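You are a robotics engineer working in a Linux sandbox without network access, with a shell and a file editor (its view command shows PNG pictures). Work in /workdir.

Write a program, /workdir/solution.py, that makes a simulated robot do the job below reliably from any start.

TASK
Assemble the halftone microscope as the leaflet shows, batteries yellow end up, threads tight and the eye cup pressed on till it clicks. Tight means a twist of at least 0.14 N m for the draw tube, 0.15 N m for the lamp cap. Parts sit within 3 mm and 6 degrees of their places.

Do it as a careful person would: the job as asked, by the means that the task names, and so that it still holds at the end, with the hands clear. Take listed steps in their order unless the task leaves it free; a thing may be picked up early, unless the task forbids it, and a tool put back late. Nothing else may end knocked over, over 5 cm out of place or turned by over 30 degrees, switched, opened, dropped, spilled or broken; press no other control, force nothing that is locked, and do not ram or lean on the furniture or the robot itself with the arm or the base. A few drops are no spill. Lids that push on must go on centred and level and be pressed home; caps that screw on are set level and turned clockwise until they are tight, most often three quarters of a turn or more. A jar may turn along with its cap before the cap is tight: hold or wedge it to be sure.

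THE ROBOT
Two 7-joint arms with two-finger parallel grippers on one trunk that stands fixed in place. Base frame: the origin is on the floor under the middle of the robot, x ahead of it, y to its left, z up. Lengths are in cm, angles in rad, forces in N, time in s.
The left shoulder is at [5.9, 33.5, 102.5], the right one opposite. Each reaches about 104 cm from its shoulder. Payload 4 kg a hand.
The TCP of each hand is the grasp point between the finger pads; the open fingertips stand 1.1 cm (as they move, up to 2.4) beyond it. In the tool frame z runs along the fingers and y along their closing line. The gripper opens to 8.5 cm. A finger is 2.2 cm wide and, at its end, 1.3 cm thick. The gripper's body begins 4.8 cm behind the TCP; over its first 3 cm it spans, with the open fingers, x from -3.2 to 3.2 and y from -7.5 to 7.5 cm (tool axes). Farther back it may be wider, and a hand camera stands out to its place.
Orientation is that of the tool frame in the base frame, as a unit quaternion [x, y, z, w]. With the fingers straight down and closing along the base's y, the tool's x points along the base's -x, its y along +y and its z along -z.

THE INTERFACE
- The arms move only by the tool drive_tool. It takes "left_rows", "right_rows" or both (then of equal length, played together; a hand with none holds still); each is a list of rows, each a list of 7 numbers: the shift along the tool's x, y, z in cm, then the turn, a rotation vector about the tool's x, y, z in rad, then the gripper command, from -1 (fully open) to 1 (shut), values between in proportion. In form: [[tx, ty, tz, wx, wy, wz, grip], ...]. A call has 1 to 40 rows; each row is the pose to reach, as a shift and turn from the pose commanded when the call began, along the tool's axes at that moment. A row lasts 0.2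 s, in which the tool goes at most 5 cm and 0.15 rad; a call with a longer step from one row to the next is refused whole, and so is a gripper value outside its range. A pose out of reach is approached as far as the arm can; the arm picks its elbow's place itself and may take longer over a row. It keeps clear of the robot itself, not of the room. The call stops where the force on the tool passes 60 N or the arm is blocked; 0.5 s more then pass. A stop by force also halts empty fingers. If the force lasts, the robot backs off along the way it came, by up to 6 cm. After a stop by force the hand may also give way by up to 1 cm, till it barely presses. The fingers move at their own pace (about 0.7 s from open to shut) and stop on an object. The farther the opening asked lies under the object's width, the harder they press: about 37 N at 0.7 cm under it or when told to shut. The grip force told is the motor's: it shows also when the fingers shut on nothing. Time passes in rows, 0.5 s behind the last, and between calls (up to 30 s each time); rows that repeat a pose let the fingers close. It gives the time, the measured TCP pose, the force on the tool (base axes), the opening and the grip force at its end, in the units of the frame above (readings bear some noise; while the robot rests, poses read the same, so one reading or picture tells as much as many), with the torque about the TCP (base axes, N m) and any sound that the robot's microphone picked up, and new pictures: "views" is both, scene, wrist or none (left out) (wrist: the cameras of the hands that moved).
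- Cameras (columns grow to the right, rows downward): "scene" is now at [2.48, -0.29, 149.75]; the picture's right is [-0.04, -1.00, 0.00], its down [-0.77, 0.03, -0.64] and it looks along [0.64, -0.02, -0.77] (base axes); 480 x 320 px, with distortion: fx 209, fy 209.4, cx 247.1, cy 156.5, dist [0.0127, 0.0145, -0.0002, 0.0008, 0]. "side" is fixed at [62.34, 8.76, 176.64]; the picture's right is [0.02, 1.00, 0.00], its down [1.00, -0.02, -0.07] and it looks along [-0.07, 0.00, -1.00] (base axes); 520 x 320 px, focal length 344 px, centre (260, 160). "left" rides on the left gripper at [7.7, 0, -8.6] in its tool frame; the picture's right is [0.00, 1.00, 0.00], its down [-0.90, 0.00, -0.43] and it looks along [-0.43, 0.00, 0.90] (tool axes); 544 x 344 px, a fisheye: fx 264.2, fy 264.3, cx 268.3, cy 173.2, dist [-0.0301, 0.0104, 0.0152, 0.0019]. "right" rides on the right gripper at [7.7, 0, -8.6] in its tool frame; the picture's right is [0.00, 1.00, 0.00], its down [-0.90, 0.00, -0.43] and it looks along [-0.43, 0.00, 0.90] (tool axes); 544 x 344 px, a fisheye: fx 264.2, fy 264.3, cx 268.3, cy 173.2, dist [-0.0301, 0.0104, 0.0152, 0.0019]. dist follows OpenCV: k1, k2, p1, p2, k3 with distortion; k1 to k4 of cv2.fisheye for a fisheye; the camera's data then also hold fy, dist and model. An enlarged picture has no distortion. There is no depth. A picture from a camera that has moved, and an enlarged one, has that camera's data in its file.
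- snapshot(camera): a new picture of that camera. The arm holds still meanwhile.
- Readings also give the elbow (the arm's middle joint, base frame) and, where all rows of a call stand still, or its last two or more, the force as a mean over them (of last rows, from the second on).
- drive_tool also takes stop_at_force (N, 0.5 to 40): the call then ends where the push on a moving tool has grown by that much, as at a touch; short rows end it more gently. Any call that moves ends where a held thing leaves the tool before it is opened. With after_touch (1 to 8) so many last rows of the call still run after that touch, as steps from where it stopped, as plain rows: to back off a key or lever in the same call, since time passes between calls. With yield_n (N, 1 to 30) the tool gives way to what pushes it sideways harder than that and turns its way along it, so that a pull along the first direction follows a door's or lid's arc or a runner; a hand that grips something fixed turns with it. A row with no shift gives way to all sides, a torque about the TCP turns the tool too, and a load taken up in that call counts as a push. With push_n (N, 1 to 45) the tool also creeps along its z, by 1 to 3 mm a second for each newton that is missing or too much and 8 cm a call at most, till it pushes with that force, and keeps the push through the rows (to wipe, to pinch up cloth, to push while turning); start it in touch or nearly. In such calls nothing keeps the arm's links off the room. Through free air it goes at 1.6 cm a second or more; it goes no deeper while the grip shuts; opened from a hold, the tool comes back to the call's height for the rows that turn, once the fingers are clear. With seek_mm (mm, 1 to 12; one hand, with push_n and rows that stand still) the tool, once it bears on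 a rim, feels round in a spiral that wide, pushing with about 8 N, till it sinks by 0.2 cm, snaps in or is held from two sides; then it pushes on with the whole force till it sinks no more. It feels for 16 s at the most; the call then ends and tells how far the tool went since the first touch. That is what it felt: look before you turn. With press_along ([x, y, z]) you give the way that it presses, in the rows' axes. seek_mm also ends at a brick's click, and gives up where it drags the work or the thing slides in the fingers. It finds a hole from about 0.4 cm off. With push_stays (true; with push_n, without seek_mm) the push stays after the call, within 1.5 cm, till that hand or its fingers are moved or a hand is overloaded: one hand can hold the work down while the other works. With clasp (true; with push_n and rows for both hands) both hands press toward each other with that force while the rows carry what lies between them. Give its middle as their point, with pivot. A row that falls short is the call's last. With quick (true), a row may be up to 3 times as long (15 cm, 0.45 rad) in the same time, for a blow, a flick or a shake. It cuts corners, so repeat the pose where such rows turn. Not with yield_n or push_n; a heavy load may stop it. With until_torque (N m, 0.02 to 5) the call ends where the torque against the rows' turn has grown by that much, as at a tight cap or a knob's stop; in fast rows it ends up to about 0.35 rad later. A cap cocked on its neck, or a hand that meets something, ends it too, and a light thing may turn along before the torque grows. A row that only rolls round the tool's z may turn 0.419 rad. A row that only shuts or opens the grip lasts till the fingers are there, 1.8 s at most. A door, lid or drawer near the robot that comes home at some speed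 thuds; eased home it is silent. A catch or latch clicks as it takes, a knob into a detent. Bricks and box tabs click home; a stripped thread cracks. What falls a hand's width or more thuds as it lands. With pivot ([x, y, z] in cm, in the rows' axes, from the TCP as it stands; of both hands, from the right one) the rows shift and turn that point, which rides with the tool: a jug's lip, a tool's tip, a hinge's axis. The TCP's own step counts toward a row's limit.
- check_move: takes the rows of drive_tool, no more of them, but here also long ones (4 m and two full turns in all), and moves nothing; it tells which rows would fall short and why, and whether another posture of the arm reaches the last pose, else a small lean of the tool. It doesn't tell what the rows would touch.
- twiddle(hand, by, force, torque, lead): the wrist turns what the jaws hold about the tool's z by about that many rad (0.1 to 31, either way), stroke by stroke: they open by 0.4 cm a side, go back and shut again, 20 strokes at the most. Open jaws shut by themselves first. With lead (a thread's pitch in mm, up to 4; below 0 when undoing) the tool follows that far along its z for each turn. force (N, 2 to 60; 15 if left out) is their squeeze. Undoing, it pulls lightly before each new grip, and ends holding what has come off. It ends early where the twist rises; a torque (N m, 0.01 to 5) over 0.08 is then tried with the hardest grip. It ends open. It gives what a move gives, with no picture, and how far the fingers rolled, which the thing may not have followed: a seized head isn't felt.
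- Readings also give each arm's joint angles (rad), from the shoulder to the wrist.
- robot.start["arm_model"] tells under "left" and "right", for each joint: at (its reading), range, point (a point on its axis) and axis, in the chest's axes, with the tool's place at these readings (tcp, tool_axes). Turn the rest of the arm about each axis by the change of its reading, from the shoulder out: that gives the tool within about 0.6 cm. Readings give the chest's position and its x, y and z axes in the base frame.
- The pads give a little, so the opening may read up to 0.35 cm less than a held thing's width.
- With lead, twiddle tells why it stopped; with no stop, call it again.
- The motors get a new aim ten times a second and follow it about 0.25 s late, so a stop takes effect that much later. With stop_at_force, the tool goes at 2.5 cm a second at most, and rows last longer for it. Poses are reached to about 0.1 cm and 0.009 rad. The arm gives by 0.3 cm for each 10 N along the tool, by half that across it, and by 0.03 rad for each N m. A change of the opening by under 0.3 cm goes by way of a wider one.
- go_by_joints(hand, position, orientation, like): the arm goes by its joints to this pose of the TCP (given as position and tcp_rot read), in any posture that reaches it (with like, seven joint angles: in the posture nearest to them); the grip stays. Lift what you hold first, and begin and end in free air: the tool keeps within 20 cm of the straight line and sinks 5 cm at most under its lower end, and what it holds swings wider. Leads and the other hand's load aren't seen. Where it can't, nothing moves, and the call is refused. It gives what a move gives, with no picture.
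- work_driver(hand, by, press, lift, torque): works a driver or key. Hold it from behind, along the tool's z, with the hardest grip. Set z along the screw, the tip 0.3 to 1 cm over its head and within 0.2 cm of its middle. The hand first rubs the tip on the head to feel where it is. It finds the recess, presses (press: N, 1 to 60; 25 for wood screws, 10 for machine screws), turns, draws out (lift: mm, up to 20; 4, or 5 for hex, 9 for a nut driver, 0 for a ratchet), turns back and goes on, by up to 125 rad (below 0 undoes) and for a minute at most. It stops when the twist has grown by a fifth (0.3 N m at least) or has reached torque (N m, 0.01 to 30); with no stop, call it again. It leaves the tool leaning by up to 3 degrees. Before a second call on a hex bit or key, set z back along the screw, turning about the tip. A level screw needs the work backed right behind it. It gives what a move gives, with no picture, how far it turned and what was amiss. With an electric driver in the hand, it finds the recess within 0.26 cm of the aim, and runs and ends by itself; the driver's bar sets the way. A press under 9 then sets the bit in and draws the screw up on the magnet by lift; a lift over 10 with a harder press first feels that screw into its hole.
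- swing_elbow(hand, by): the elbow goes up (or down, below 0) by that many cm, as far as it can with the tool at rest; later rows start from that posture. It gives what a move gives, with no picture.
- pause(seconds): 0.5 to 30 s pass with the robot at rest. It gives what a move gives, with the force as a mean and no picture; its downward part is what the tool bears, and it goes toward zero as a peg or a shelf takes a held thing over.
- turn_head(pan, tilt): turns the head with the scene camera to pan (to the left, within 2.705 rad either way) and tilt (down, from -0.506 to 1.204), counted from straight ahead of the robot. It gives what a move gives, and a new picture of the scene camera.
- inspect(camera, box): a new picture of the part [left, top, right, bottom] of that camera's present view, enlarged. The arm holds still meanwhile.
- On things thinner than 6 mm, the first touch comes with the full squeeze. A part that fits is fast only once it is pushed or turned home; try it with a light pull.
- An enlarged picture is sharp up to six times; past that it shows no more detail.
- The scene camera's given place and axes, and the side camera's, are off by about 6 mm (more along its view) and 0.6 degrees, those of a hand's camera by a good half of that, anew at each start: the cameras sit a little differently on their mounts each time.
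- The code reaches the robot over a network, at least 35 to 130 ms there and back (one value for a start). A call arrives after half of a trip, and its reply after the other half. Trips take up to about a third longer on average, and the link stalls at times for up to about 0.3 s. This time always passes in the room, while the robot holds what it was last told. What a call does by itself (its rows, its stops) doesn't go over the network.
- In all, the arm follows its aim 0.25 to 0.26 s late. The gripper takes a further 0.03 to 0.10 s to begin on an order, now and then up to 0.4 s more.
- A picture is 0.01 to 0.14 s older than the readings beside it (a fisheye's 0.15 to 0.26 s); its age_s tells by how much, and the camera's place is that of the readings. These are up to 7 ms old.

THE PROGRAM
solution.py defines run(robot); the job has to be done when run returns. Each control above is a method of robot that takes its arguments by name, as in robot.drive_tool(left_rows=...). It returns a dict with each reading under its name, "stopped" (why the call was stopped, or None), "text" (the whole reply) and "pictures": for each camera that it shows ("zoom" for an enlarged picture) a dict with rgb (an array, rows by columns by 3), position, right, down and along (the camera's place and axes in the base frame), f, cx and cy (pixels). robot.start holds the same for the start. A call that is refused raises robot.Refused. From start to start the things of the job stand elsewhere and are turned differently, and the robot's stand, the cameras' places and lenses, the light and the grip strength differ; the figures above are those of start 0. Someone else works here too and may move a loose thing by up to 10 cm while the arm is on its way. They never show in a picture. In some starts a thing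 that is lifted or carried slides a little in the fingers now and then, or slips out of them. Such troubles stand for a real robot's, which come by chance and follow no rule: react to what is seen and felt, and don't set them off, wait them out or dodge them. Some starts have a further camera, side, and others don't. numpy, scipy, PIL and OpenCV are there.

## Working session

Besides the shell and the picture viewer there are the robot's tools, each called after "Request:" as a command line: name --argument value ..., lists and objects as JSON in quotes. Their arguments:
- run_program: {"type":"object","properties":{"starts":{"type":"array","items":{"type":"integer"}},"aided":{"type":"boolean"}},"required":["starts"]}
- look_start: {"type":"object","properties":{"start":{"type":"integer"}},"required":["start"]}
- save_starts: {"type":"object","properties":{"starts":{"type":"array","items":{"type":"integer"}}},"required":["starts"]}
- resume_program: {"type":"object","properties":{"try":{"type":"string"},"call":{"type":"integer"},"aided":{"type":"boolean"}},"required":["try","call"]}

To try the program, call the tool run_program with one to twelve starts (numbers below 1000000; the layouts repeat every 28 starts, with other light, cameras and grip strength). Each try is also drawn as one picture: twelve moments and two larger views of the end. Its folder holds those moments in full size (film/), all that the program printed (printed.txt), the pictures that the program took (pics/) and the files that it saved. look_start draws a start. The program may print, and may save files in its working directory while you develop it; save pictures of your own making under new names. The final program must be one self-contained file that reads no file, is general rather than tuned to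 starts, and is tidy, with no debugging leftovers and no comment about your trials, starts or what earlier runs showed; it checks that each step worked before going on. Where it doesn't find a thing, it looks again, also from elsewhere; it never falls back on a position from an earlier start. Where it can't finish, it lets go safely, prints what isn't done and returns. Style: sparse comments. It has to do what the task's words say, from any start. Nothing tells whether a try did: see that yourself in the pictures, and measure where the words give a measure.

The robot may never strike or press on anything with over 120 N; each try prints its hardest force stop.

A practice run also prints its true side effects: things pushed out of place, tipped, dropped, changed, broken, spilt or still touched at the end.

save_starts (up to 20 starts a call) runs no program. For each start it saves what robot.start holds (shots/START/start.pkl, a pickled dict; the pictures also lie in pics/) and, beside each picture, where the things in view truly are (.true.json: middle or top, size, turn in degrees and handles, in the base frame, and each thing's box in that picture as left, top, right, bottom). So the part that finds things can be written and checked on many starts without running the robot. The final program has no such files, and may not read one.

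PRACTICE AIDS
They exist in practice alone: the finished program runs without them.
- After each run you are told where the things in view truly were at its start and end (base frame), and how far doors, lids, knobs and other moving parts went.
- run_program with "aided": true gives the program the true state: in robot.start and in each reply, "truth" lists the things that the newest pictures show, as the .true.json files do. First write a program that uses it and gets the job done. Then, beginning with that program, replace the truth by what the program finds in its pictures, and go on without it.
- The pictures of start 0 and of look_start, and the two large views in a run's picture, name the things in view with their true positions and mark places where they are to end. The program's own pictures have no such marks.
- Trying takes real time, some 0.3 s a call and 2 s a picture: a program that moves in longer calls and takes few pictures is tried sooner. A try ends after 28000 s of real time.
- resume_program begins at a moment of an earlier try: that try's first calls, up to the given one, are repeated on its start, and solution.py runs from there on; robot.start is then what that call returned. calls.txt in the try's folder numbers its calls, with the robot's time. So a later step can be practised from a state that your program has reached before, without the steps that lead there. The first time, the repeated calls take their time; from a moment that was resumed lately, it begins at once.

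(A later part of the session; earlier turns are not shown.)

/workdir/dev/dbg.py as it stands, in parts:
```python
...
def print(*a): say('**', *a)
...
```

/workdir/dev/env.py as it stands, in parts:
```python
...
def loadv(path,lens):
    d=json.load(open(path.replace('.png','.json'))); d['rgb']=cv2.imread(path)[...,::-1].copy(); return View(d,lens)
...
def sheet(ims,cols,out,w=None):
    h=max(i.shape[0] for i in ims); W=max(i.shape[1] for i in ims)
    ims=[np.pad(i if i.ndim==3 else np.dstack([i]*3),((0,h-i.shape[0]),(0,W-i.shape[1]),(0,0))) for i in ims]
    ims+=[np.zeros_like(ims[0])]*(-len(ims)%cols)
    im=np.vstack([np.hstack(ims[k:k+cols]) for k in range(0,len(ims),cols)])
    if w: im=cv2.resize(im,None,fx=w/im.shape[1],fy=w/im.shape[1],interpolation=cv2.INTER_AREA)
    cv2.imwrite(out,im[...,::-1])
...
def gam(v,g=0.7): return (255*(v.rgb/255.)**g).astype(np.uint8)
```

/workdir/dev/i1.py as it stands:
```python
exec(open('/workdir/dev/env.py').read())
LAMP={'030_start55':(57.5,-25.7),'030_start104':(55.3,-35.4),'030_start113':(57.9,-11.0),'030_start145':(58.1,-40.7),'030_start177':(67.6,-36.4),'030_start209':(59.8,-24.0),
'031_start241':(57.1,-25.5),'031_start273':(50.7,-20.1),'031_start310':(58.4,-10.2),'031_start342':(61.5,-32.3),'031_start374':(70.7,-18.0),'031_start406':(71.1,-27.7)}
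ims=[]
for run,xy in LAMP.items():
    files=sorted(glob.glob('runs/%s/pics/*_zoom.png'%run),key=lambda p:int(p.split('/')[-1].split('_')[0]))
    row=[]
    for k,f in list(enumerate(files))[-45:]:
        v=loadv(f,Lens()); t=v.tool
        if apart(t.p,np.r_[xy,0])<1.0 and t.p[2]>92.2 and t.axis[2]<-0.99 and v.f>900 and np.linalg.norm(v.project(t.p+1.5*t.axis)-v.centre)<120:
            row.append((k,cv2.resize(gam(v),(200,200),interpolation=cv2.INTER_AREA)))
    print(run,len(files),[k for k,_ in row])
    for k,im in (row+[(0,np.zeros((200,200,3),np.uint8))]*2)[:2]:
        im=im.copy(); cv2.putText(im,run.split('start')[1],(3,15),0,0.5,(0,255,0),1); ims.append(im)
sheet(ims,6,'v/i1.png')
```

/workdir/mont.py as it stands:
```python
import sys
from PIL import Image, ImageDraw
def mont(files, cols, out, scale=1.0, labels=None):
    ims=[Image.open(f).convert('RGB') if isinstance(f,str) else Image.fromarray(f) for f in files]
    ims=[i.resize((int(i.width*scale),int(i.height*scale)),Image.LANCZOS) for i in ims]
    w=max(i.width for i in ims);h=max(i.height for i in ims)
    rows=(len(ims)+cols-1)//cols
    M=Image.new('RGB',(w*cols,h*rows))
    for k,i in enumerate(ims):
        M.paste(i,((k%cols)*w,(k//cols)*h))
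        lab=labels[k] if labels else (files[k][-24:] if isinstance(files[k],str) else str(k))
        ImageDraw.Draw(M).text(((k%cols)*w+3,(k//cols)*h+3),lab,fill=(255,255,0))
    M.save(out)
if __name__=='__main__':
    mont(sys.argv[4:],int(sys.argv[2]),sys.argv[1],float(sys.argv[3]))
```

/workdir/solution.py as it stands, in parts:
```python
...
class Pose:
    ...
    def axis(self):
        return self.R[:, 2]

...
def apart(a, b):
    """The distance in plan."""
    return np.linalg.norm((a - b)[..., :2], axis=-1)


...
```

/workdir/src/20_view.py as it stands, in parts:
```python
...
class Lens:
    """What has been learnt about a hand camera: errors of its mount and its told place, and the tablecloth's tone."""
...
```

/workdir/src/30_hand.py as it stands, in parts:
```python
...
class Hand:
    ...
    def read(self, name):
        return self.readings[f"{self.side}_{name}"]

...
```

```bash
cd /workdir; cat > dev/i2.py <<'E'
exec(open('/workdir/dev/env.py').read())
files=sorted(glob.glob('runs/031_start406/pics/*_zoom.png'),key=lambda p:int(p.split('/')[-1].split('_')[0]))
ims=[]
for k in (22,23,24,46,47,48,49,50,51,52,74,75,76,98,99,100,122,123,124,126):
    v=loadv(files[k],Lens()); im=cv2.resize(gam(v),(260,260),interpolation=cv2.INTER_AREA); t=v.tool
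    cv2.putText(im,'%d %s'%(k,files[k].split('/')[-1][:3]),(3,15),0,0.5,(0,255,0),1); ims.append(im)
    print(k,t.p,t.axis,t.p+7*t.axis)
sheet(ims,5,'v/i2.png')
E
OMP_NUM_THREADS=1 python dev/i2.py; sed -n '94,106p;214,226p;302,314p;390,402p' runs/031_start406/calls.txt | tr '\n' ';'
sed -i 's/t.p\[2\]>92.2 and t.axis\[2\]<-0.99 and v.f>900 and np.linalg.norm(v.project(t.p+1.5\*t.axis)-v.centre)<120/t.p[2]>92.2 and t.axis[2]<-0.99 and v.f>900/' dev/i1.py; OMP_NUM_THREADS=1 python dev/i1.py
```

```text
22 [72.529 -4.653 90.757] [ 0.347 -0.001 -0.938] [74.958 -4.659 84.192]
23 [70.963 -2.174 90.171] [ 0.419 -0.238 -0.876] [73.897 -3.84  84.037]
24 [74.507 -4.628 84.047] [ 0.145 -0.017 -0.989] [75.523 -4.748 77.122]
46 [71.645 -1.473 90.668] [ 0.347  0.007 -0.938] [74.074 -1.423 84.103]
47 [69.918  0.961 90.253] [ 0.431 -0.215 -0.877] [72.933 -0.542 84.117]
48 [73.513 -1.542 84.07 ] [ 0.144  0.029 -0.989] [74.524 -1.338 77.147]
49 [ 56.604 -10.191  84.371] [-0.027  0.148 -0.989] [56.411 -9.156 77.451]
50 [53.552 -9.688 90.53 ] [ 0.343  0.016 -0.939] [55.954 -9.577 83.956]
51 [54.959 -6.8   90.448] [ 0.172 -0.302 -0.938] [56.164 -8.917 83.885]
52 [56.356 -9.242 83.947] [-0.003  0.    -1.   ] [56.332 -9.24  76.948]
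74 [ 45.413 -15.155  90.649] [ 0.341  0.002 -0.94 ] [ 47.797 -15.143  84.067]
75 [ 47.015 -12.556  90.689] [ 0.158 -0.312 -0.937] [ 48.118 -14.743  84.132]
76 [ 48.348 -15.316  83.957] [ 0.006  0.003 -1.   ] [ 48.387 -15.296  76.957]
98 [ 48.771 -10.934  90.469] [ 0.347  0.021 -0.937] [ 51.203 -10.787  83.907]
99 [50.069 -8.283 90.722] [ 0.175 -0.297 -0.939] [ 51.294 -10.361  84.151]
100 [ 51.388 -10.696  83.974] [ 0.005  0.004 -1.   ] [ 51.425 -10.665  76.974]
122 [ 47.977 -10.464  90.641] [ 0.35   0.027 -0.936] [ 50.427 -10.274  84.087]
123 [49.408 -7.594 90.514] [ 0.175 -0.291 -0.941] [50.631 -9.63  83.929]
124 [ 50.873 -10.068  84.146] [ 0.004 -0.001 -1.   ] [ 50.901 -10.075  77.146]
126 [ 64.35  -29.596  88.593] [ 0.002  0.002 -1.   ] [ 64.366 -29.579  81.593]
94 173.8 s inspect;95 175.4 s drive_tool;96 176.2 s drive_tool;97 176.2 s inspect;98 177.8 s drive_tool;99 178.6 s drive_tool;100 178.6 s inspect;101 180.3 s drive_tool;102 181.0 s drive_tool;103 181.1 s inspect;104 182.5 s drive_tool;105 183.3 s drive_tool;106 183.3 s inspect;214 390.1 s drive_tool;215 390.2 s inspect;216 391.8 s drive_tool;217 392.6 s drive_tool;218 392.6 s inspect;219 394.3 s drive_tool;220 395.0 s drive_tool;221 395.1 s inspect;222 396.9 s drive_tool;223 399.6 s drive_tool;224 401.5 s drive_tool;225 402.2 s drive_tool;226 402.3 s inspect;302 548.0 s inspect;303 549.7 s drive_tool;304 550.5 s drive_tool;305 550.5 s inspect;306 551.9 s drive_tool;307 554.7 s drive_tool;308 557.0 s drive_tool;309 558.6 s drive_tool;310 558.6 s inspect;311 560.5 s drive_tool;312 561.2 s drive_tool;313 561.3 s inspect;314 563.0 s drive_tool;390 705.1 s drive_tool;391 708.1 s drive_tool;392 710.4 s drive_tool;393 711.1 s drive_tool;394 711.2 s inspect;395 712.8 s drive_tool;396 713.6 s drive_tool;397 713.6 s inspect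;398 715.3 s drive_tool;399 716.0 s drive_tool;400 716.1 s inspect;401 717.7 s drive_tool;402 718.5 s drive_tool;030_start55 133 [107, 108, 118, 119, 128]
030_start104 127 [104, 115, 122]
030_start113 186 [163, 170, 181]
030_start145 191 [171, 172, 178, 179, 186]
030_start177 101 [82, 89, 96]
030_start209 111 [81, 82, 92, 93, 106]
031_start241 132 [113, 120, 127]
031_start273 117 [94, 105, 112]
031_start310 157 [132, 143, 152]
031_start342 109 [86, 97, 104]
031_start374 109 [86, 97, 104]
031_start406 213 [190, 201, 208]
```

View /workdir/v/i2.png

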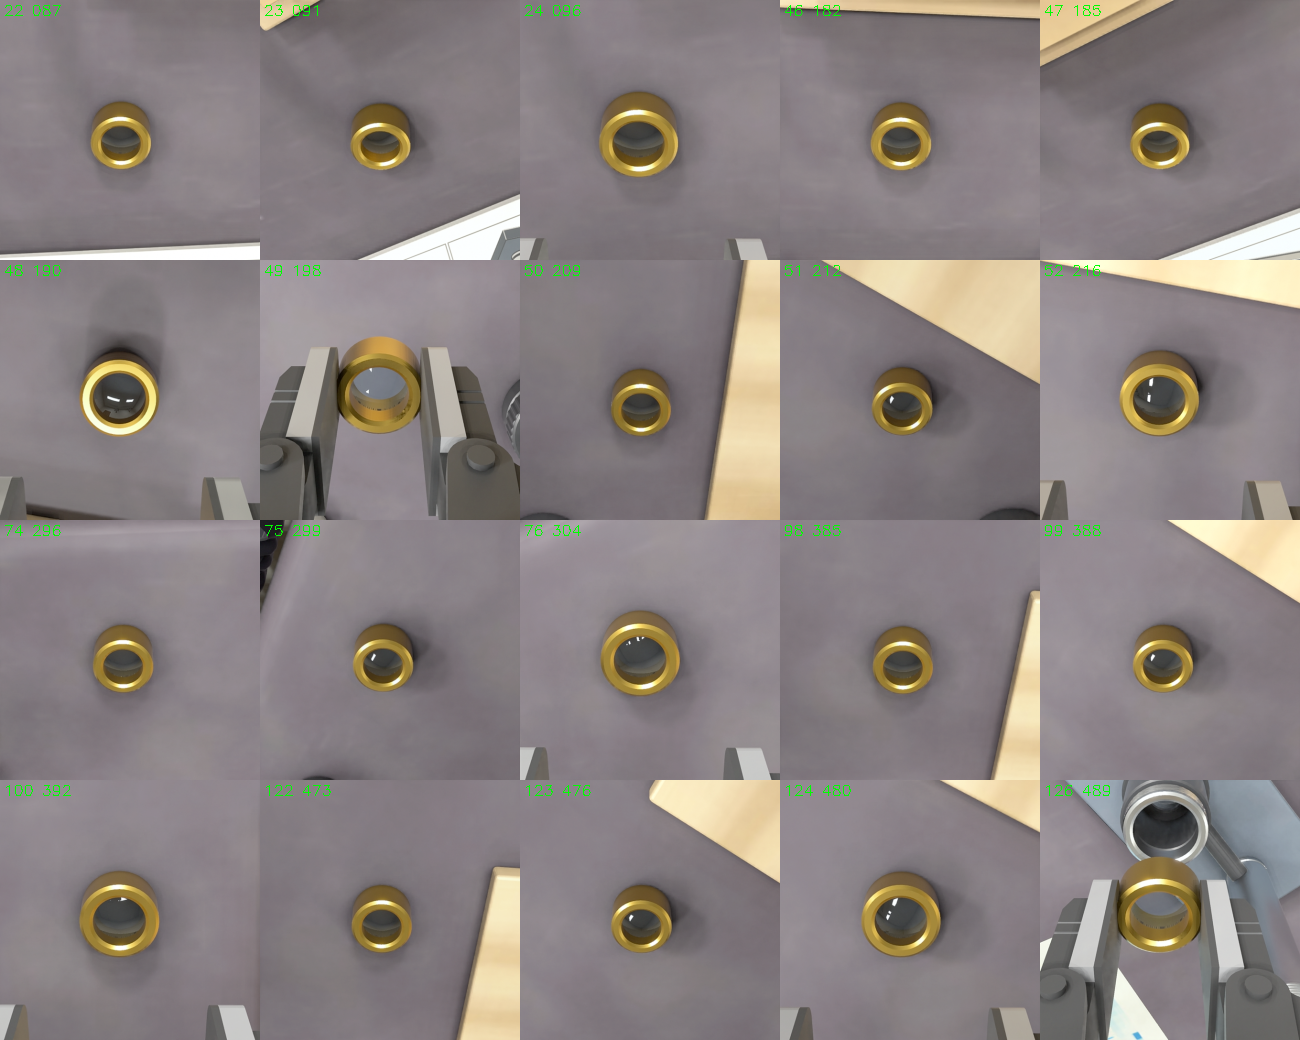

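View /workdir/v/i1.png

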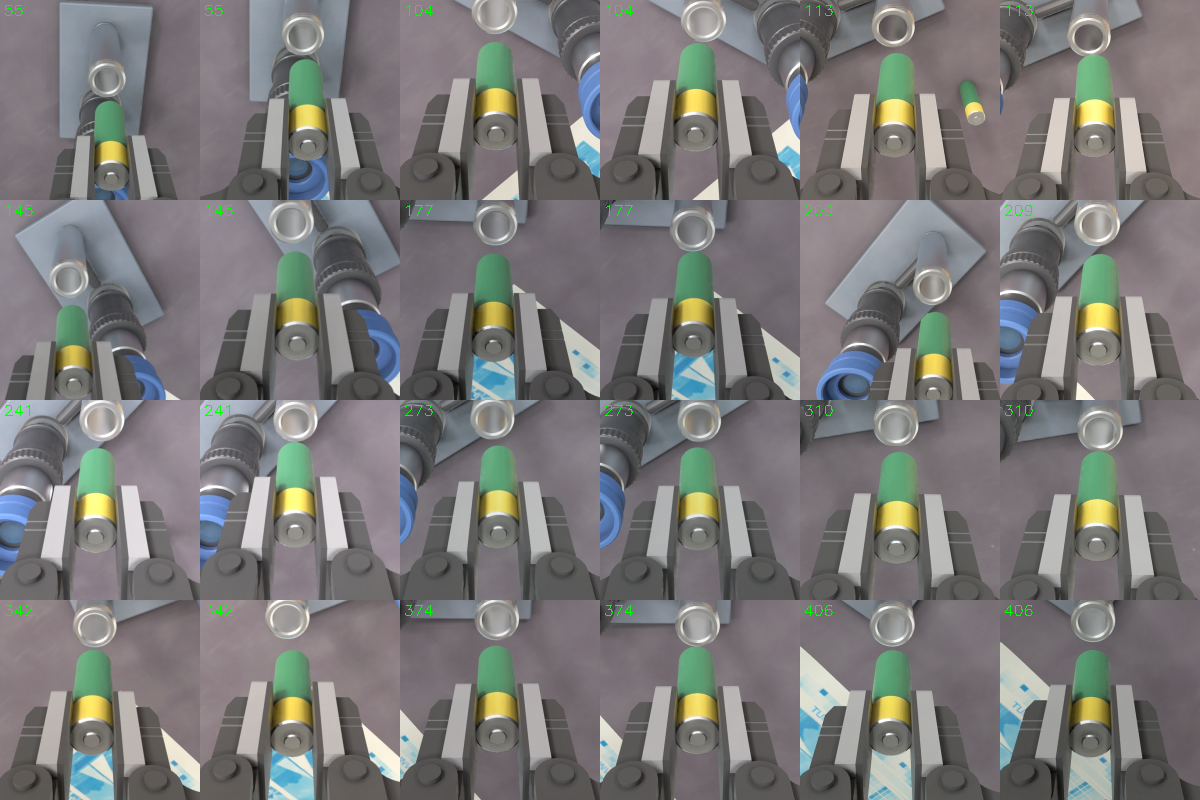

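```bash
cd /workdir; cat > dev/i3.py <<'E'
exec(open('/workdir/dev/env.py').read())
ims=[]
for run,k in (('030_start55',119),('030_start145',179),('030_start209',93)):
    files=sorted(glob.glob('runs/%s/pics/*_zoom.png'%run),key=lambda p:int(p.split('/')[-1].split('_')[0]))
    ims.append(cv2.resize(gam(loadv(files[k],Lens())),(240,240),interpolation=cv2.INTER_AREA))
sheet(ims,3,'v/i3.png')
E
OMP_NUM_THREADS=1 python dev/i3.py; cmp solution.py solution_030.py.bak && echo same
```

```text
same
```

View /workdir/v/i3.png

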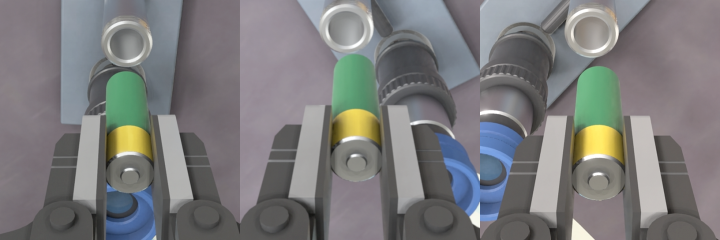

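Request:
run_program --starts '[448,479,508,539,568,599,628,659]'

```text
start 448: the program ran to its end; ended at 1332 s after 718 calls; force stops 0; side effects: none; picture: runs/032_start448/film.png
truly, at the start (base frame, cm): microscope stand middle [67.7, -23.3, 79.8], turned -13.0 degrees; objective lens middle [51.9, 13.3, 75.2], turned -78.0 degrees; spacer ring middle [52.7, 30.5, 75.2], turned 87.0 degrees; scale ring middle [60.7, 5.6, 75.6], turned -105.0 degrees; eyepiece middle [63.8, 11.3, 76.9], turned -24.0 degrees; lamp battery middle [77.2, 29.6, 76.5], turned -91.0 degrees; lamp battery middle [66.1, 33.2, 76.5], turned 64.0 degrees; draw tube middle [75.7, 7.2, 76.9], turned -18.0 degrees; eye cup middle [54.6, -8.7, 75.0], turned 135.0 degrees; lamp cap middle [62.7, -4.1, 75.0], turned -82.0 degrees; microscope parts board middle [63.2, 15.1, 75.5], turned -89.0 degrees
truly, at the end (base frame, cm): microscope stand middle [67.7, -23.3, 79.8], turned -13.0 degrees; objective lens middle [65.0, -22.7, 78.3], turned -115.0 degrees; spacer ring middle [65.0, -22.6, 79.7], turned -47.0 degrees; scale ring middle [65.0, -22.6, 81.1], turned -54.0 degrees; eyepiece middle [65.0, -22.6, 85.6], turned -47.0 degrees; lamp battery middle [71.8, -24.2, 83.3], turned -139.0 degrees; lamp battery middle [71.8, -24.3, 78.3], turned -12.0 degrees; draw tube middle [65.0, -22.6, 83.2], turned 152.0 degrees; eye cup middle [65.0, -22.6, 87.9], turned 118.0 degrees; lamp cap middle [71.8, -24.2, 85.8], turned 77.0 degrees
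truly, parts that move: plate cleaner flip lid turns from 0 (shut) to 140 (open) degrees: 125 at the start, 125 to 125 on the way, 125 at the end

start 479: the program ran to its end; ended at 1733 s after 881 calls; force stops 0; side effects: none; picture: runs/032_start479/film.png
truly, at the start (base frame, cm): microscope stand middle [69.2, -24.3, 79.8], turned -81.0 degrees; objective lens middle [71.2, 12.6, 75.6], turned 69.0 degrees; spacer ring middle [68.1, -13.1, 74.7], turned 121.0 degrees; scale ring middle [58.7, -3.3, 74.7], turned 39.0 degrees; eyepiece middle [81.8, 11.8, 76.0], turned 47.0 degrees; lamp battery middle [63.8, 28.3, 77.4], turned -35.0 degrees; lamp battery middle [68.6, 24.2, 77.4], turned -179.0 degrees; draw tube middle [58.5, 33.7, 76.4], turned -19.0 degrees; eye cup middle [64.8, -2.4, 75.5], turned 166.0 degrees; lamp cap middle [71.5, 38.6, 75.0], turned 107.0 degrees; microscope parts board middle [69.0, 14.0, 75.5], turned -90.0 degrees
truly, at the end (base frame, cm): microscope stand middle [69.3, -24.2, 79.8], turned -82.0 degrees; objective lens middle [68.9, -21.5, 78.3], turned -120.0 degrees; spacer ring middle [68.9, -21.5, 79.7], turned 134.0 degrees; scale ring middle [68.8, -21.5, 81.1], turned 135.0 degrees; eyepiece middle [68.9, -21.5, 85.6], turned 27.0 degrees; lamp battery middle [69.9, -28.4, 83.3], turned -101.0 degrees; lamp battery middle [69.9, -28.4, 78.3], turned 128.0 degrees; draw tube middle [68.9, -21.5, 83.2], turned -13.0 degrees; eye cup middle [68.9, -21.5, 87.9], turned -138.0 degrees; lamp cap middle [69.9, -28.4, 85.8], turned -61.0 degrees
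objective lens: the left hand was stopped: stopped in row 1 (left hand): the held thing left the tool; the commanded pose is now the measured one
draw tube: the draw tube has left the fingers

start 508: the program ran to its end; ended at 1275 s after 679 calls; force stops 0; side effects: none; picture: runs/032_start508/film.png
truly, at the start (base frame, cm): microscope stand middle [60.2, -41.6, 79.8], turned 50.0 degrees; objective lens middle [48.8, -18.4, 74.7], turned -34.0 degrees; spacer ring middle [57.6, -23.0, 74.7], turned -80.0 degrees; scale ring middle [54.6, 6.8, 75.6], turned 89.0 degrees; eyepiece middle [62.7, -18.2, 76.0], turned -37.0 degrees; lamp battery middle [71.5, -6.4, 76.5], turned 51.0 degrees; lamp battery middle [71.0, -24.6, 76.5], turned -57.0 degrees; draw tube middle [76.8, -30.9, 76.4], turned -42.0 degrees; eye cup middle [47.6, 4.1, 75.6], turned 162.0 degrees; lamp cap middle [47.1, -13.3, 75.5], turned 162.0 degrees; microscope parts board middle [59.0, -1.0, 75.5], turned -90.0 degrees
truly, at the end (base frame, cm): microscope stand middle [60.3, -41.6, 79.8], turned 50.0 degrees; objective lens middle [58.4, -43.7, 78.3], turned 166.0 degrees; spacer ring middle [58.4, -43.7, 79.7], turned -148.0 degrees; scale ring middle [58.4, -43.7, 81.1], turned 11.0 degrees; eyepiece middle [58.5, -43.7, 85.6], turned -3.0 degrees; lamp battery middle [63.0, -38.3, 78.3], turned -5.0 degrees; lamp battery middle [63.0, -38.3, 83.3], turned -68.0 degrees; draw tube middle [58.5, -43.7, 83.2], turned -130.0 degrees; eye cup middle [58.5, -43.7, 87.9], turned 109.0 degrees; lamp cap middle [63.0, -38.3, 85.8], turned -157.0 degrees
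truly, parts that move: plate cleaner flip lid turns from 0 (shut) to 140 (open) degrees: 125 at the start, 125 to 125 on the way, 125 at the end
objective lens: the right hand was stopped: stopped in row 13 (right hand): the held thing left the tool; the commanded pose is now the measured one

start 539: the program ran to its end; ended at 1707 s after 881 calls; force stops 0; side effects: none; picture: runs/032_start539/film.png
truly, at the start (base frame, cm): microscope stand middle [64.8, -13.1, 79.8], turned 69.0 degrees; objective lens middle [69.3, 36.1, 74.7], turned 41.0 degrees; spacer ring middle [74.5, 0.3, 74.7], turned -67.0 degrees; scale ring middle [55.3, 31.3, 74.7], turned 103.0 degrees; eyepiece middle [55.7, 14.0, 76.9], turned 45.0 degrees; lamp battery middle [51.4, -0.9, 77.4], turned 166.0 degrees; lamp battery middle [51.7, 19.7, 77.4], turned -107.0 degrees; draw tube middle [74.9, 25.9, 76.4], turned -56.0 degrees; eye cup middle [69.1, 18.1, 75.5], turned 116.0 degrees; lamp cap middle [48.4, -15.8, 75.0], turned -141.0 degrees; microscope parts board middle [57.2, 13.2, 75.5], turned -87.0 degrees
truly, at the end (base frame, cm): microscope stand middle [64.8, -13.0, 79.8], turned 69.0 degrees; objective lens middle [63.8, -15.6, 78.3], turned -50.0 degrees; spacer ring middle [63.8, -15.6, 79.7], turned 46.0 degrees; scale ring middle [63.8, -15.6, 81.1], turned -39.0 degrees; eyepiece middle [63.8, -15.6, 85.6], turned 18.0 degrees; lamp battery middle [66.4, -9.1, 78.3], turned 125.0 degrees; lamp battery middle [66.4, -9.1, 83.3], turned -138.0 degrees; draw tube middle [63.8, -15.6, 83.2], turned 26.0 degrees; eye cup middle [63.8, -15.6, 87.9], turned -25.0 degrees; lamp cap middle [66.4, -9.1, 85.8], turned -78.0 degrees
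truly, parts that move: plate cleaner flip lid turns from 0 (shut) to 140 (open) degrees: 125 at the start, 125 to 125 on the way, 125 at the end
spacer ring: the left hand was stopped: stopped in row 1 (left hand): the held thing left the tool; the commanded pose is now the measured one
draw tube: the left hand was stopped: stopped in row 5 (left hand): the held thing left the tool; the commanded pose is now the measured one

start 568: the program ran to its end; ended at 1123 s after 599 calls; force stops 0; side effects: none; picture: runs/032_start568/film.png
truly, at the start (base frame, cm): microscope stand middle [62.2, -30.4, 79.8], turned -174.0 degrees; objective lens middle [51.8, -6.1, 75.6], turned -150.0 degrees; spacer ring middle [50.1, -26.0, 74.7], turned -77.0 degrees; scale ring middle [67.4, -12.5, 74.7], turned -51.0 degrees; eyepiece middle [59.0, -12.7, 75.4], turned -170.0 degrees; lamp battery middle [48.4, -18.0, 76.5], turned 9.0 degrees; lamp battery middle [63.3, -6.4, 77.4], turned 102.0 degrees; draw tube middle [55.3, 20.4, 77.3], turned 173.0 degrees; eye cup middle [61.3, -19.2, 75.0], turned -55.0 degrees; lamp cap middle [47.6, 18.7, 75.9], turned 155.0 degrees; microscope parts board middle [58.3, 6.5, 75.5], turned -82.0 degrees; leaflet middle [82.5, 10.6, 87.3], turned -91.0 degrees
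truly, at the end (base frame, cm): microscope stand middle [62.3, -30.3, 79.8], turned -175.0 degrees; objective lens middle [65.1, -30.0, 78.3], turned -179.0 degrees; spacer ring middle [65.1, -30.1, 79.7], turned -87.0 degrees; scale ring middle [65.1, -30.1, 81.1], turned -77.0 degrees; eyepiece middle [65.0, -30.1, 85.6], turned -143.0 degrees; lamp battery middle [58.1, -30.7, 83.3], turned -9.0 degrees; lamp battery middle [58.1, -30.7, 78.3], turned 78.0 degrees; draw tube middle [65.1, -30.1, 83.2], turned -58.0 degrees; eye cup middle [65.0, -30.1, 87.9], turned -77.0 degrees; lamp cap middle [58.1, -30.7, 85.8], turned -118.0 degrees
truly, parts that move: plate cleaner flip lid turns from 0 (shut) to 140 (open) degrees: 125 at the start, 125 to 125 on the way, 125 at the end

start 599: the program ran to its end; ended at 1618 s after 834 calls; force stops 0; side effects: none; picture: runs/032_start599/film.png
truly, at the start (base frame, cm): microscope stand middle [58.6, -8.6, 79.8], turned 177.0 degrees; objective lens middle [55.5, 22.7, 75.6], turned 179.0 degrees; spacer ring middle [58.5, -21.6, 74.7], turned 161.0 degrees; scale ring middle [48.1, 35.8, 74.7], turned 0.0 degrees; eyepiece middle [73.9, 25.2, 76.0], turned 82.0 degrees; lamp battery middle [73.1, 5.8, 76.5], turned 117.0 degrees; lamp battery middle [68.9, -11.3, 76.5], turned -178.0 degrees; draw tube middle [46.9, 4.4, 76.8], turned 64.0 degrees; eye cup middle [75.0, 17.5, 75.0], turned -43.0 degrees; lamp cap middle [54.0, 7.0, 75.9], turned -110.0 degrees; microscope parts board middle [58.7, 16.1, 75.5], turned -87.0 degrees
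truly, at the end (base frame, cm): microscope stand middle [58.6, -8.6, 79.8], turned 176.0 degrees; objective lens middle [61.4, -8.9, 78.3], turned 136.0 degrees; spacer ring middle [61.4, -8.8, 79.7], turned 178.0 degrees; scale ring middle [61.3, -8.8, 81.1], turned -55.0 degrees; eyepiece middle [61.4, -8.8, 85.6], turned 49.0 degrees; lamp battery middle [54.4, -8.3, 83.3], turned 107.0 degrees; lamp battery middle [54.4, -8.4, 78.3], turned 24.0 degrees; draw tube middle [61.4, -8.8, 83.2], turned -143.0 degrees; eye cup middle [61.4, -8.8, 87.9], turned -77.0 degrees; lamp cap middle [54.4, -8.4, 85.8], turned 14.0 degrees
truly, parts that move: plate cleaner flip lid turns from 0 (shut) to 140 (open) degrees: 125 at the start, 125 to 125 on the way, 125 at the end
objective lens: the fingers missed the objective lens
objective lens: the objective lens is not where it was

start 628: the program ran to its end; ended at 1461 s after 745 calls; force stops 0; side effects: none; picture: runs/032_start628/film.png
truly, at the start (base frame, cm): microscope stand middle [60.8, -36.9, 79.8], turned -9.0 degrees; objective lens middle [57.0, 13.7, 75.6], turned -24.0 degrees; spacer ring middle [53.8, 20.9, 74.7], turned 121.0 degrees; scale ring middle [61.1, -10.9, 75.6], turned -23.0 degrees; eyepiece middle [75.9, 5.8, 76.0], turned -180.0 degrees; lamp battery middle [61.2, -15.9, 76.5], turned 89.0 degrees; lamp battery middle [63.6, 18.2, 77.4], turned 118.0 degrees; draw tube middle [78.9, 18.4, 76.4], turned 20.0 degrees; eye cup middle [62.7, -26.5, 75.0], turned -115.0 degrees; lamp cap middle [70.7, -27.1, 75.0], turned -95.0 degrees; microscope parts board middle [63.7, 3.6, 75.5], turned -89.0 degrees
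truly, at the end (base frame, cm): microscope stand middle [60.8, -36.9, 79.8], turned -9.0 degrees; objective lens middle [58.0, -36.5, 78.3], turned -70.0 degrees; spacer ring middle [58.0, -36.4, 79.7], turned 9.0 degrees; scale ring middle [58.1, -36.5, 81.1], turned -15.0 degrees; eyepiece middle [58.1, -36.4, 85.6], turned 148.0 degrees; lamp battery middle [65.0, -37.5, 83.3], turned 77.0 degrees; lamp battery middle [65.0, -37.6, 78.3], turned 68.0 degrees; draw tube middle [58.1, -36.5, 83.2], turned 145.0 degrees; eye cup middle [58.1, -36.4, 87.9], turned -96.0 degrees; lamp cap middle [65.0, -37.6, 85.8], turned 31.0 degrees
eyepiece: the right hand was stopped: stopped in row 1 (right hand): the held thing left the tool; the commanded pose is now the measured one

start 659: the program ran to its end; ended at 1431 s after 764 calls; force stops 0; side effects: none; picture: runs/032_start659/film.png
truly, at the start (base frame, cm): microscope stand middle [74.1, -26.5, 79.8], turned -121.0 degrees; objective lens middle [58.8, 22.1, 75.6], turned 161.0 degrees; spacer ring middle [61.9, -14.2, 74.7], turned -53.0 degrees; scale ring middle [78.2, -7.9, 74.7], turned -160.0 degrees; eyepiece middle [66.0, 20.2, 76.9], turned -14.0 degrees; lamp battery middle [74.7, 25.7, 76.5], turned 12.0 degrees; lamp battery middle [63.0, 4.8, 77.4], turned 144.0 degrees; draw tube middle [81.6, 11.8, 76.4], turned 110.0 degrees; eye cup middle [60.3, -3.1, 75.9], turned 163.0 degrees; lamp cap middle [60.2, 10.3, 75.9], turned -16.0 degrees; microscope parts board middle [69.0, 9.0, 75.5], turned -90.0 degrees
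truly, at the end (base frame, cm): microscope stand middle [70.7, -27.6, 79.8], turned -121.0 degrees; objective lens middle [72.2, -25.2, 78.3], turned -152.0 degrees; spacer ring middle [72.2, -25.2, 79.7], turned -93.0 degrees; scale ring middle [72.2, -25.2, 81.1], turned 146.0 degrees; eyepiece middle [72.2, -25.2, 85.6], turned -61.0 degrees; lamp battery middle [68.5, -31.2, 83.3], turned -78.0 degrees; lamp battery middle [68.5, -31.2, 78.3], turned 107.0 degrees; draw tube middle [72.2, -25.2, 83.2], turned -89.0 degrees; eye cup middle [72.2, -25.2, 87.9], turned -174.0 degrees; lamp cap middle [68.5, -31.2, 85.8], turned 32.0 degrees
```

Request:
run_program --starts '[716,746,775,806,835,864,893,922]'

```text
start 716: the program ran to its end; ended at 1168 s after 607 calls; force stops 0; side effects: none; picture: runs/033_start716/film.png
truly, at the start (base frame, cm): microscope stand middle [63.1, -34.7, 79.8], turned -93.0 degrees; objective lens middle [56.4, 15.5, 74.7], turned 74.0 degrees; spacer ring middle [53.8, -39.7, 74.7], turned 3.0 degrees; scale ring middle [47.8, -23.8, 74.7], turned -13.0 degrees; eyepiece middle [60.8, -14.9, 76.9], turned 166.0 degrees; lamp battery middle [55.8, -18.1, 76.5], turned 112.0 degrees; lamp battery middle [59.2, -7.1, 77.4], turned 17.0 degrees; draw tube middle [69.3, 15.4, 76.8], turned 159.0 degrees; eye cup middle [69.6, -17.6, 75.4], turned -147.0 degrees; lamp cap middle [50.6, -14.1, 75.9], turned -93.0 degrees; microscope parts board middle [59.0, -1.0, 75.5], turned -90.0 degrees
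truly, at the end (base frame, cm): microscope stand middle [63.1, -34.7, 79.8], turned -93.0 degrees; objective lens middle [63.3, -31.8, 78.3], turned 134.0 degrees; spacer ring middle [63.3, -31.9, 79.7], turned 12.0 degrees; scale ring middle [63.3, -31.9, 81.1], turned -28.0 degrees; eyepiece middle [63.3, -31.9, 85.6], turned -71.0 degrees; lamp battery middle [62.9, -38.8, 83.3], turned 98.0 degrees; lamp battery middle [62.9, -38.9, 78.3], turned -23.0 degrees; draw tube middle [63.3, -31.9, 83.2], turned -62.0 degrees; eye cup middle [63.3, -31.9, 87.9], turned -132.0 degrees; lamp cap middle [62.9, -38.9, 85.8], turned 9.0 degrees
truly, parts that move: plate cleaner flip lid turns from 0 (shut) to 140 (open) degrees: 125 at the start, 125 to 125 on the way, 125 at the end

start 746: the program ran to its end; ended at 2080 s after 1055 calls; force stops 0; side effects: none; picture: runs/033_start746/film.png
truly, at the start (base frame, cm): microscope stand middle [63.7, -25.6, 79.8], turned 4.0 degrees; objective lens middle [57.8, 10.8, 75.6], turned -115.0 degrees; spacer ring middle [75.7, -20.2, 74.7], turned -104.0 degrees; scale ring middle [76.7, 3.1, 74.7], turned 107.0 degrees; eyepiece middle [52.2, 3.9, 76.0], turned -158.0 degrees; lamp battery middle [52.4, -1.8, 76.5], turned 121.0 degrees; lamp battery middle [67.3, 21.6, 74.7], turned -180.0 degrees; draw tube middle [73.8, 27.1, 76.4], turned -41.0 degrees; eye cup middle [63.3, -12.9, 75.0], turned -109.0 degrees; lamp cap middle [78.3, -4.3, 75.0], turned 129.0 degrees; microscope parts board middle [64.0, 4.0, 75.5], turned -90.0 degrees
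truly, at the end (base frame, cm): microscope stand middle [63.6, -25.0, 79.8], turned -2.0 degrees; objective lens middle [60.8, -24.8, 78.3], turned -138.0 degrees; spacer ring middle [60.8, -24.8, 79.7], turned 148.0 degrees; scale ring middle [60.8, -24.9, 81.1], turned 81.0 degrees; eyepiece middle [60.8, -24.9, 85.6], turned 147.0 degrees; lamp battery middle [67.8, -25.1, 83.3], turned 86.0 degrees; lamp battery middle [67.8, -25.2, 78.3], turned 30.0 degrees; draw tube middle [60.8, -24.9, 83.2], turned 30.0 degrees; eye cup middle [60.8, -24.9, 87.9], turned -75.0 degrees; lamp cap middle [67.8, -25.1, 85.8], turned -136.0 degrees
truly, parts that move: plate cleaner flip lid turns from 0 (shut) to 140 (open) degrees: 125 at the start, 125 to 125 on the way, 125 at the end
objective lens: the fingers missed the objective lens
objective lens: the objective lens is not where it was
draw tube: the right hand was stopped: stopped in row 1 (right hand): the held thing left the tool; the commanded pose is now the measured one
eyepiece: the right hand was stopped: stopped in row 11 (right hand): the held thing left the tool; the commanded pose is now the measured one

start 775: the program ran to its end; ended at 1612 s after 826 calls; force stops 0; side effects: none; picture: runs/033_start775/film.png
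truly, at the start (base frame, cm): microscope stand middle [66.6, -27.6, 79.8], turned 152.0 degrees; objective lens middle [62.2, 26.7, 75.6], turned 136.0 degrees; spacer ring middle [67.9, 12.2, 75.6], turned 131.0 degrees; scale ring middle [75.2, -10.7, 74.7], turned -75.0 degrees; eyepiece middle [56.6, 8.9, 76.0], turned 82.0 degrees; lamp battery middle [60.2, 0.3, 76.5], turned -65.0 degrees; lamp battery middle [65.9, 1.8, 77.4], turned -151.0 degrees; draw tube middle [70.4, 20.4, 77.3], turned -151.0 degrees; eye cup middle [62.4, -14.1, 75.0], turned 26.0 degrees; lamp cap middle [84.7, 29.6, 75.0], turned -161.0 degrees; microscope parts board middle [69.0, 15.6, 75.5], turned -93.0 degrees
truly, at the end (base frame, cm): microscope stand middle [66.7, -27.6, 79.8], turned 152.0 degrees; objective lens middle [69.2, -28.9, 78.3], turned -155.0 degrees; spacer ring middle [69.2, -28.9, 79.7], turned 145.0 degrees; scale ring middle [69.2, -28.9, 81.1], turned -93.0 degrees; eyepiece middle [69.2, -28.9, 85.6], turned 53.0 degrees; lamp battery middle [62.9, -25.6, 83.3], turned -98.0 degrees; lamp battery middle [63.0, -25.6, 78.3], turned -177.0 degrees; draw tube middle [69.2, -28.9, 83.2], turned -147.0 degrees; eye cup middle [69.2, -28.9, 87.9], turned 14.0 degrees; lamp cap middle [63.0, -25.7, 85.8], turned 66.0 degrees
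spacer ring: the fingers missed the spacer ring
spacer ring: the spacer ring is not where it was

start 806: the program ran to its end; ended at 1452 s after 745 calls; force stops 0; side effects: none; picture: runs/033_start806/film.png
truly, at the start (base frame, cm): microscope stand middle [66.8, -15.3, 79.8], turned -8.0 degrees; objective lens middle [55.4, 22.4, 75.6], turned 15.0 degrees; spacer ring middle [52.7, -18.2, 74.7], turned -87.0 degrees; scale ring middle [70.0, 34.3, 74.7], turned 43.0 degrees; eyepiece middle [54.0, 14.8, 76.9], turned -111.0 degrees; lamp battery middle [74.4, 14.8, 76.5], turned -122.0 degrees; lamp battery middle [57.6, 26.7, 77.4], turned -53.0 degrees; draw tube middle [75.2, 28.3, 76.8], turned -168.0 degrees; eye cup middle [56.3, -6.1, 75.0], turned -6.0 degrees; lamp cap middle [74.7, 21.2, 75.5], turned -84.0 degrees; microscope parts board middle [63.0, 13.2, 75.5], turned -90.0 degrees; leaflet middle [90.7, 5.3, 87.3], turned -87.0 degrees
truly, at the end (base frame, cm): microscope stand middle [65.9, -15.6, 79.8], turned -13.0 degrees; objective lens middle [63.2, -14.9, 78.3], turned -43.0 degrees; spacer ring middle [63.2, -15.0, 79.7], turned -85.0 degrees; scale ring middle [63.2, -15.0, 81.1], turned -47.0 degrees; eyepiece middle [63.2, -15.0, 85.6], turned -133.0 degrees; lamp battery middle [70.0, -16.5, 83.3], turned -138.0 degrees; lamp battery middle [70.0, -16.5, 78.3], turned -89.0 degrees; draw tube middle [63.2, -14.9, 83.2], turned -10.0 degrees; eye cup middle [63.2, -15.0, 87.9], turned 45.0 degrees; lamp cap middle [70.0, -16.5, 85.8], turned 31.0 degrees
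truly, parts that move: plate cleaner flip lid turns from 0 (shut) to 140 (open) degrees: 125 at the start, 125 to 125 on the way, 125 at the end

start 835: the program ran to its end; ended at 1490 s after 755 calls; force stops 0; side effects: none; picture: runs/033_start835/film.png
truly, at the start (base frame, cm): microscope stand middle [57.3, -37.7, 79.8], turned 158.0 degrees; objective lens middle [64.3, -28.1, 74.7], turned -15.0 degrees; spacer ring middle [59.0, -9.8, 75.6], turned -36.0 degrees; scale ring middle [48.2, 14.6, 75.2], turned 76.0 degrees; eyepiece middle [48.9, 5.9, 76.9], turned -30.0 degrees; lamp battery middle [68.0, -12.6, 77.4], turned -38.0 degrees; lamp battery middle [53.2, -11.9, 77.4], turned -66.0 degrees; draw tube middle [47.7, -13.4, 77.3], turned -87.0 degrees; eye cup middle [61.8, 21.5, 75.0], turned 135.0 degrees; lamp cap middle [75.1, -16.6, 75.0], turned 105.0 degrees; microscope parts board middle [58.0, -1.2, 75.5], turned -90.0 degrees
truly, at the end (base frame, cm): microscope stand middle [57.3, -37.7, 79.8], turned 158.0 degrees; objective lens middle [59.9, -38.7, 78.3], turned -16.0 degrees; spacer ring middle [59.8, -38.7, 79.7], turned -81.0 degrees; scale ring middle [59.8, -38.7, 81.1], turned -84.0 degrees; eyepiece middle [59.8, -38.7, 85.6], turned -77.0 degrees; lamp battery middle [53.4, -36.1, 78.3], turned -66.0 degrees; lamp battery middle [53.3, -36.1, 83.3], turned -95.0 degrees; draw tube middle [59.9, -38.7, 83.2], turned 62.0 degrees; eye cup middle [59.8, -38.7, 87.9], turned 73.0 degrees; lamp cap middle [53.3, -36.1, 85.8], turned -143.0 degrees
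truly, parts that move: plate cleaner flip lid turns from 0 (shut) to 140 (open) degrees: 125 at the start, 125 to 125 on the way, 125 at the end
scale ring: the left hand was stopped: stopped in row 12 (left hand): the held thing left the tool; the commanded pose is now the measured one

start 864: the program ran to its end; ended at 1810 s after 871 calls; force stops 0; side effects: none; picture: runs/033_start864/film.png
truly, at the start (base frame, cm): microscope stand middle [66.9, -17.6, 79.8], turned -169.0 degrees; objective lens middle [79.3, 36.3, 74.7], turned 0.0 degrees; spacer ring middle [57.3, -7.8, 74.7], turned -136.0 degrees; scale ring middle [80.2, 3.5, 75.2], turned -170.0 degrees; eyepiece middle [59.7, 29.0, 76.9], turned 46.0 degrees; lamp battery middle [84.4, 30.9, 76.5], turned 125.0 degrees; lamp battery middle [68.3, 2.3, 76.5], turned 9.0 degrees; draw tube middle [66.3, -5.1, 76.4], turned 37.0 degrees; eye cup middle [68.5, 35.5, 75.5], turned -177.0 degrees; lamp cap middle [60.0, 36.4, 75.0], turned 94.0 degrees; microscope parts board middle [69.0, 19.0, 75.5], turned -90.0 degrees
truly, at the end (base frame, cm): microscope stand middle [66.9, -17.6, 79.8], turned -169.0 degrees; objective lens middle [69.7, -17.0, 78.3], turned 120.0 degrees; spacer ring middle [69.6, -17.0, 79.7], turned -146.0 degrees; scale ring middle [69.6, -17.0, 81.1], turned -164.0 degrees; eyepiece middle [69.7, -17.0, 85.6], turned 5.0 degrees; lamp battery middle [62.7, -18.4, 83.3], turned 165.0 degrees; lamp battery middle [62.7, -18.3, 78.3], turned -17.0 degrees; draw tube middle [69.6, -17.1, 83.2], turned -154.0 degrees; eye cup middle [69.7, -17.0, 87.9], turned 91.0 degrees; lamp cap middle [62.8, -18.3, 85.8], turned 133.0 degrees
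truly, parts that move: plate cleaner flip lid turns from 0 (shut) to 140 (open) degrees: 125 at the start, 125 to 125 on the way, 125 at the end
scale ring: the fingers missed the scale ring
scale ring: the scale ring is not where it was

start 893: the program ran to its end; ended at 2166 s after 1037 calls; force stops 0; side effects: none; picture: runs/033_start893/film.png
truly, at the start (base frame, cm): microscope stand middle [63.6, -24.3, 79.8], turned -131.0 degrees; objective lens middle [62.4, 26.3, 75.6], turned 32.0 degrees; spacer ring middle [53.3, 37.3, 74.7], turned -8.0 degrees; scale ring middle [53.9, 27.2, 75.6], turned 87.0 degrees; eyepiece middle [70.6, -12.2, 75.5], turned 7.0 degrees; lamp battery middle [76.1, 8.4, 74.7], turned 87.0 degrees; lamp battery middle [62.2, 6.6, 77.4], turned 152.0 degrees; draw tube middle [52.7, 6.9, 77.3], turned -40.0 degrees; eye cup middle [52.1, -8.4, 75.0], turned -125.0 degrees; lamp cap middle [82.7, -16.3, 75.0], turned 117.0 degrees; microscope parts board middle [63.1, 13.9, 75.5], turned -91.0 degrees
truly, at the end (base frame, cm): microscope stand middle [63.6, -24.4, 79.8], turned -131.0 degrees; objective lens middle [65.4, -22.3, 78.3], turned -46.0 degrees; spacer ring middle [65.4, -22.3, 79.7], turned -34.0 degrees; scale ring middle [65.5, -22.3, 81.1], turned 89.0 degrees; eyepiece middle [65.5, -22.3, 85.6], turned -143.0 degrees; lamp battery middle [60.9, -27.6, 83.3], turned 108.0 degrees; lamp battery middle [60.8, -27.6, 78.3], turned 137.0 degrees; draw tube middle [65.5, -22.3, 83.2], turned -75.0 degrees; eye cup middle [65.5, -22.3, 87.9], turned -142.0 degrees; lamp cap middle [60.8, -27.6, 85.8], turned 106.0 degrees
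truly, parts that move: plate cleaner flip lid turns from 0 (shut) to 140 (open) degrees: 125 at the start, 125 to 125 on the way, 125 at the end
objective lens: the left hand was stopped: stopped in row 9 (left hand): the held thing left the tool; the commanded pose is now the measured one
spacer ring: the fingers missed the spacer ring
spacer ring: the spacer ring is not where it was
draw tube: the draw tube has left the fingers

start 922: the program ran to its end; ended at 1754 s after 915 calls; force stops 0; side effects: none; picture: runs/033_start922/film.png
truly, at the start (base frame, cm): microscope stand middle [60.2, -22.9, 79.8], turned 16.0 degrees; objective lens middle [51.0, -3.2, 74.7], turned 162.0 degrees; spacer ring middle [75.4, 27.7, 74.7], turned 117.0 degrees; scale ring middle [56.4, 26.8, 75.6], turned 45.0 degrees; eyepiece middle [59.1, 32.3, 76.0], turned -178.0 degrees; lamp battery middle [65.8, -0.5, 77.4], turned -111.0 degrees; lamp battery middle [73.4, -5.8, 76.5], turned 14.0 degrees; draw tube middle [49.9, 11.5, 77.3], turned -95.0 degrees; eye cup middle [74.9, 15.9, 75.0], turned -43.0 degrees; lamp cap middle [75.1, -0.7, 75.0], turned -124.0 degrees; microscope parts board middle [59.0, 14.0, 75.5], turned -90.0 degrees
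truly, at the end (base frame, cm): microscope stand middle [60.2, -22.9, 79.8], turned 15.0 degrees; objective lens middle [57.5, -23.6, 78.3], turned -145.0 degrees; spacer ring middle [57.5, -23.7, 79.7], turned -139.0 degrees; scale ring middle [57.5, -23.7, 81.1], turned -23.0 degrees; eyepiece middle [57.5, -23.7, 85.6], turned 129.0 degrees; lamp battery middle [64.3, -21.9, 78.3], turned -112.0 degrees; lamp battery middle [64.3, -21.8, 83.3], turned 0.0 degrees; draw tube middle [57.5, -23.7, 83.2], turned 50.0 degrees; eye cup middle [57.5, -23.7, 87.9], turned -101.0 degrees; lamp cap middle [64.3, -21.8, 85.8], turned 132.0 degrees
truly, parts that move: plate cleaner flip lid turns from 0 (shut) to 140 (open) degrees: 125 at the start, 125 to 125 on the way, 125 at the end
spacer ring: the spacer ring sits askew in the fingers
scale ring: the scale ring has left the fingers
eye cup: the fingers missed the eye cup
eye cup: the eye cup is not where it was
```

```bash
cd /workdir; cat > dev/i4.py <<'E'
exec(open('/workdir/dev/env.py').read())
LAMP={448:(71.8,-24.2),479:(69.9,-28.4),508:(63.0,-38.3),539:(66.4,-9.1),568:(58.1,-30.7),599:(54.4,-8.4),628:(65.0,-37.6),659:(68.5,-31.2),
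716:(62.9,-38.9),746:(67.8,-25.1),775:(63.0,-25.7),806:(70.0,-16.5),835:(53.3,-36.1),864:(62.8,-18.3),893:(60.8,-27.6),922:(64.3,-21.8)}
ims=[]
for s,xy in LAMP.items():
    files=sorted(glob.glob('runs/03[23]_start%d/pics/*_zoom.png'%s),key=lambda p:int(p.split('/')[-1].split('_')[0]))
    row={}
    for k,f in list(enumerate(files))[-60:]:
        v=loadv(f,Lens()); t=v.tool
        if apart(t.p,np.r_[xy,0])<1.0 and t.p[2]>92.2 and t.axis[2]<-0.99 and v.f>900:
            row.pop(k-1,None); row[k]=cv2.resize(gam(v),(160,160),interpolation=cv2.INTER_AREA)
    print(s,list(row))
    for im in list(row.values())[:2]:
        cv2.putText(im,str(s),(3,15),0,0.5,(0,255,0),1); ims.append(im)
sheet(ims,8,'v/i4.png')
E
OMP_NUM_THREADS=1 python dev/i4.py
echo drops; cat runs/03[0-3]_start*/printed.txt | grep -c -E "left the tool|has left the fingers"; grep -l -E "left the tool|has left the fingers" runs/03[0-3]_start*/printed.txt | wc -l
echo missed; cat runs/03[0-3]_start*/printed.txt | grep -c "missed the"; echo askew; cat runs/03[0-3]_start*/printed.txt | grep -c askew; echo other; cat runs/03[0-3]_start*/printed.txt | grep -v -E "left the tool|has left the fingers|missed the|askew|not where it was" | grep .
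ls -d runs/03[0-3]_start* | wc -l
cmp solution.py runs/033_start922/solution.py && echo same_as_run; grep -n -E "open\(|pickle|imwrite|truth|DBG|import " solution.py; grep -n "#" solution.py; grep -n "print(" solution.py
```

```text
448 [93, 104, 111]
479 [140, 151, 162]
508 [100, 107, 114]
539 [138, 149, 156]
568 [82, 89, 96]
599 [120, 131, 138]
628 [114, 121, 128]
659 [96, 107, 114]
716 [78, 85, 92]
746 [172, 179, 190]
775 [116, 123, 134]
806 [93, 104, 115]
835 [110, 117, 126]
864 [120, 131, 142]
893 [170, 185, 196]
922 [146, 157, 168]
drops
23
13
missed
10
askew
1
other
28
same_as_run
2:from dataclasses import dataclass, field
3:from functools import cache
4:from itertools import islice, product
6:import cv2
7:import numpy as np
8:from scipy import fft
9:from scipy.optimize import least_squares, linear_sum_assignment
10:from scipy.spatial.transform import Rotation
74:# ---------------------------------------------------------------- shapes
271:# ---------------------------------------------------------------- pictures
402:# Middle and spread of each paint's tone (log of red/green, blue/green and green), counted from the tablecloth's.
614:# ---------------------------------------------------------------- the table and what is on it
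875:# ---------------------------------------------------------------- hands
1072:# ---------------------------------------------------------------- planning
1251:# ---------------------------------------------------------------- the job
1295:    # Finding things
1383:    # Handling
1486:    # Assembling
1629:                print(f"{part.name}: {mishap}")
1647:                print(f"clearing away: {mishap}")
1653:            print("Not done:", ", ".join(part.name for part in room.loose))
```

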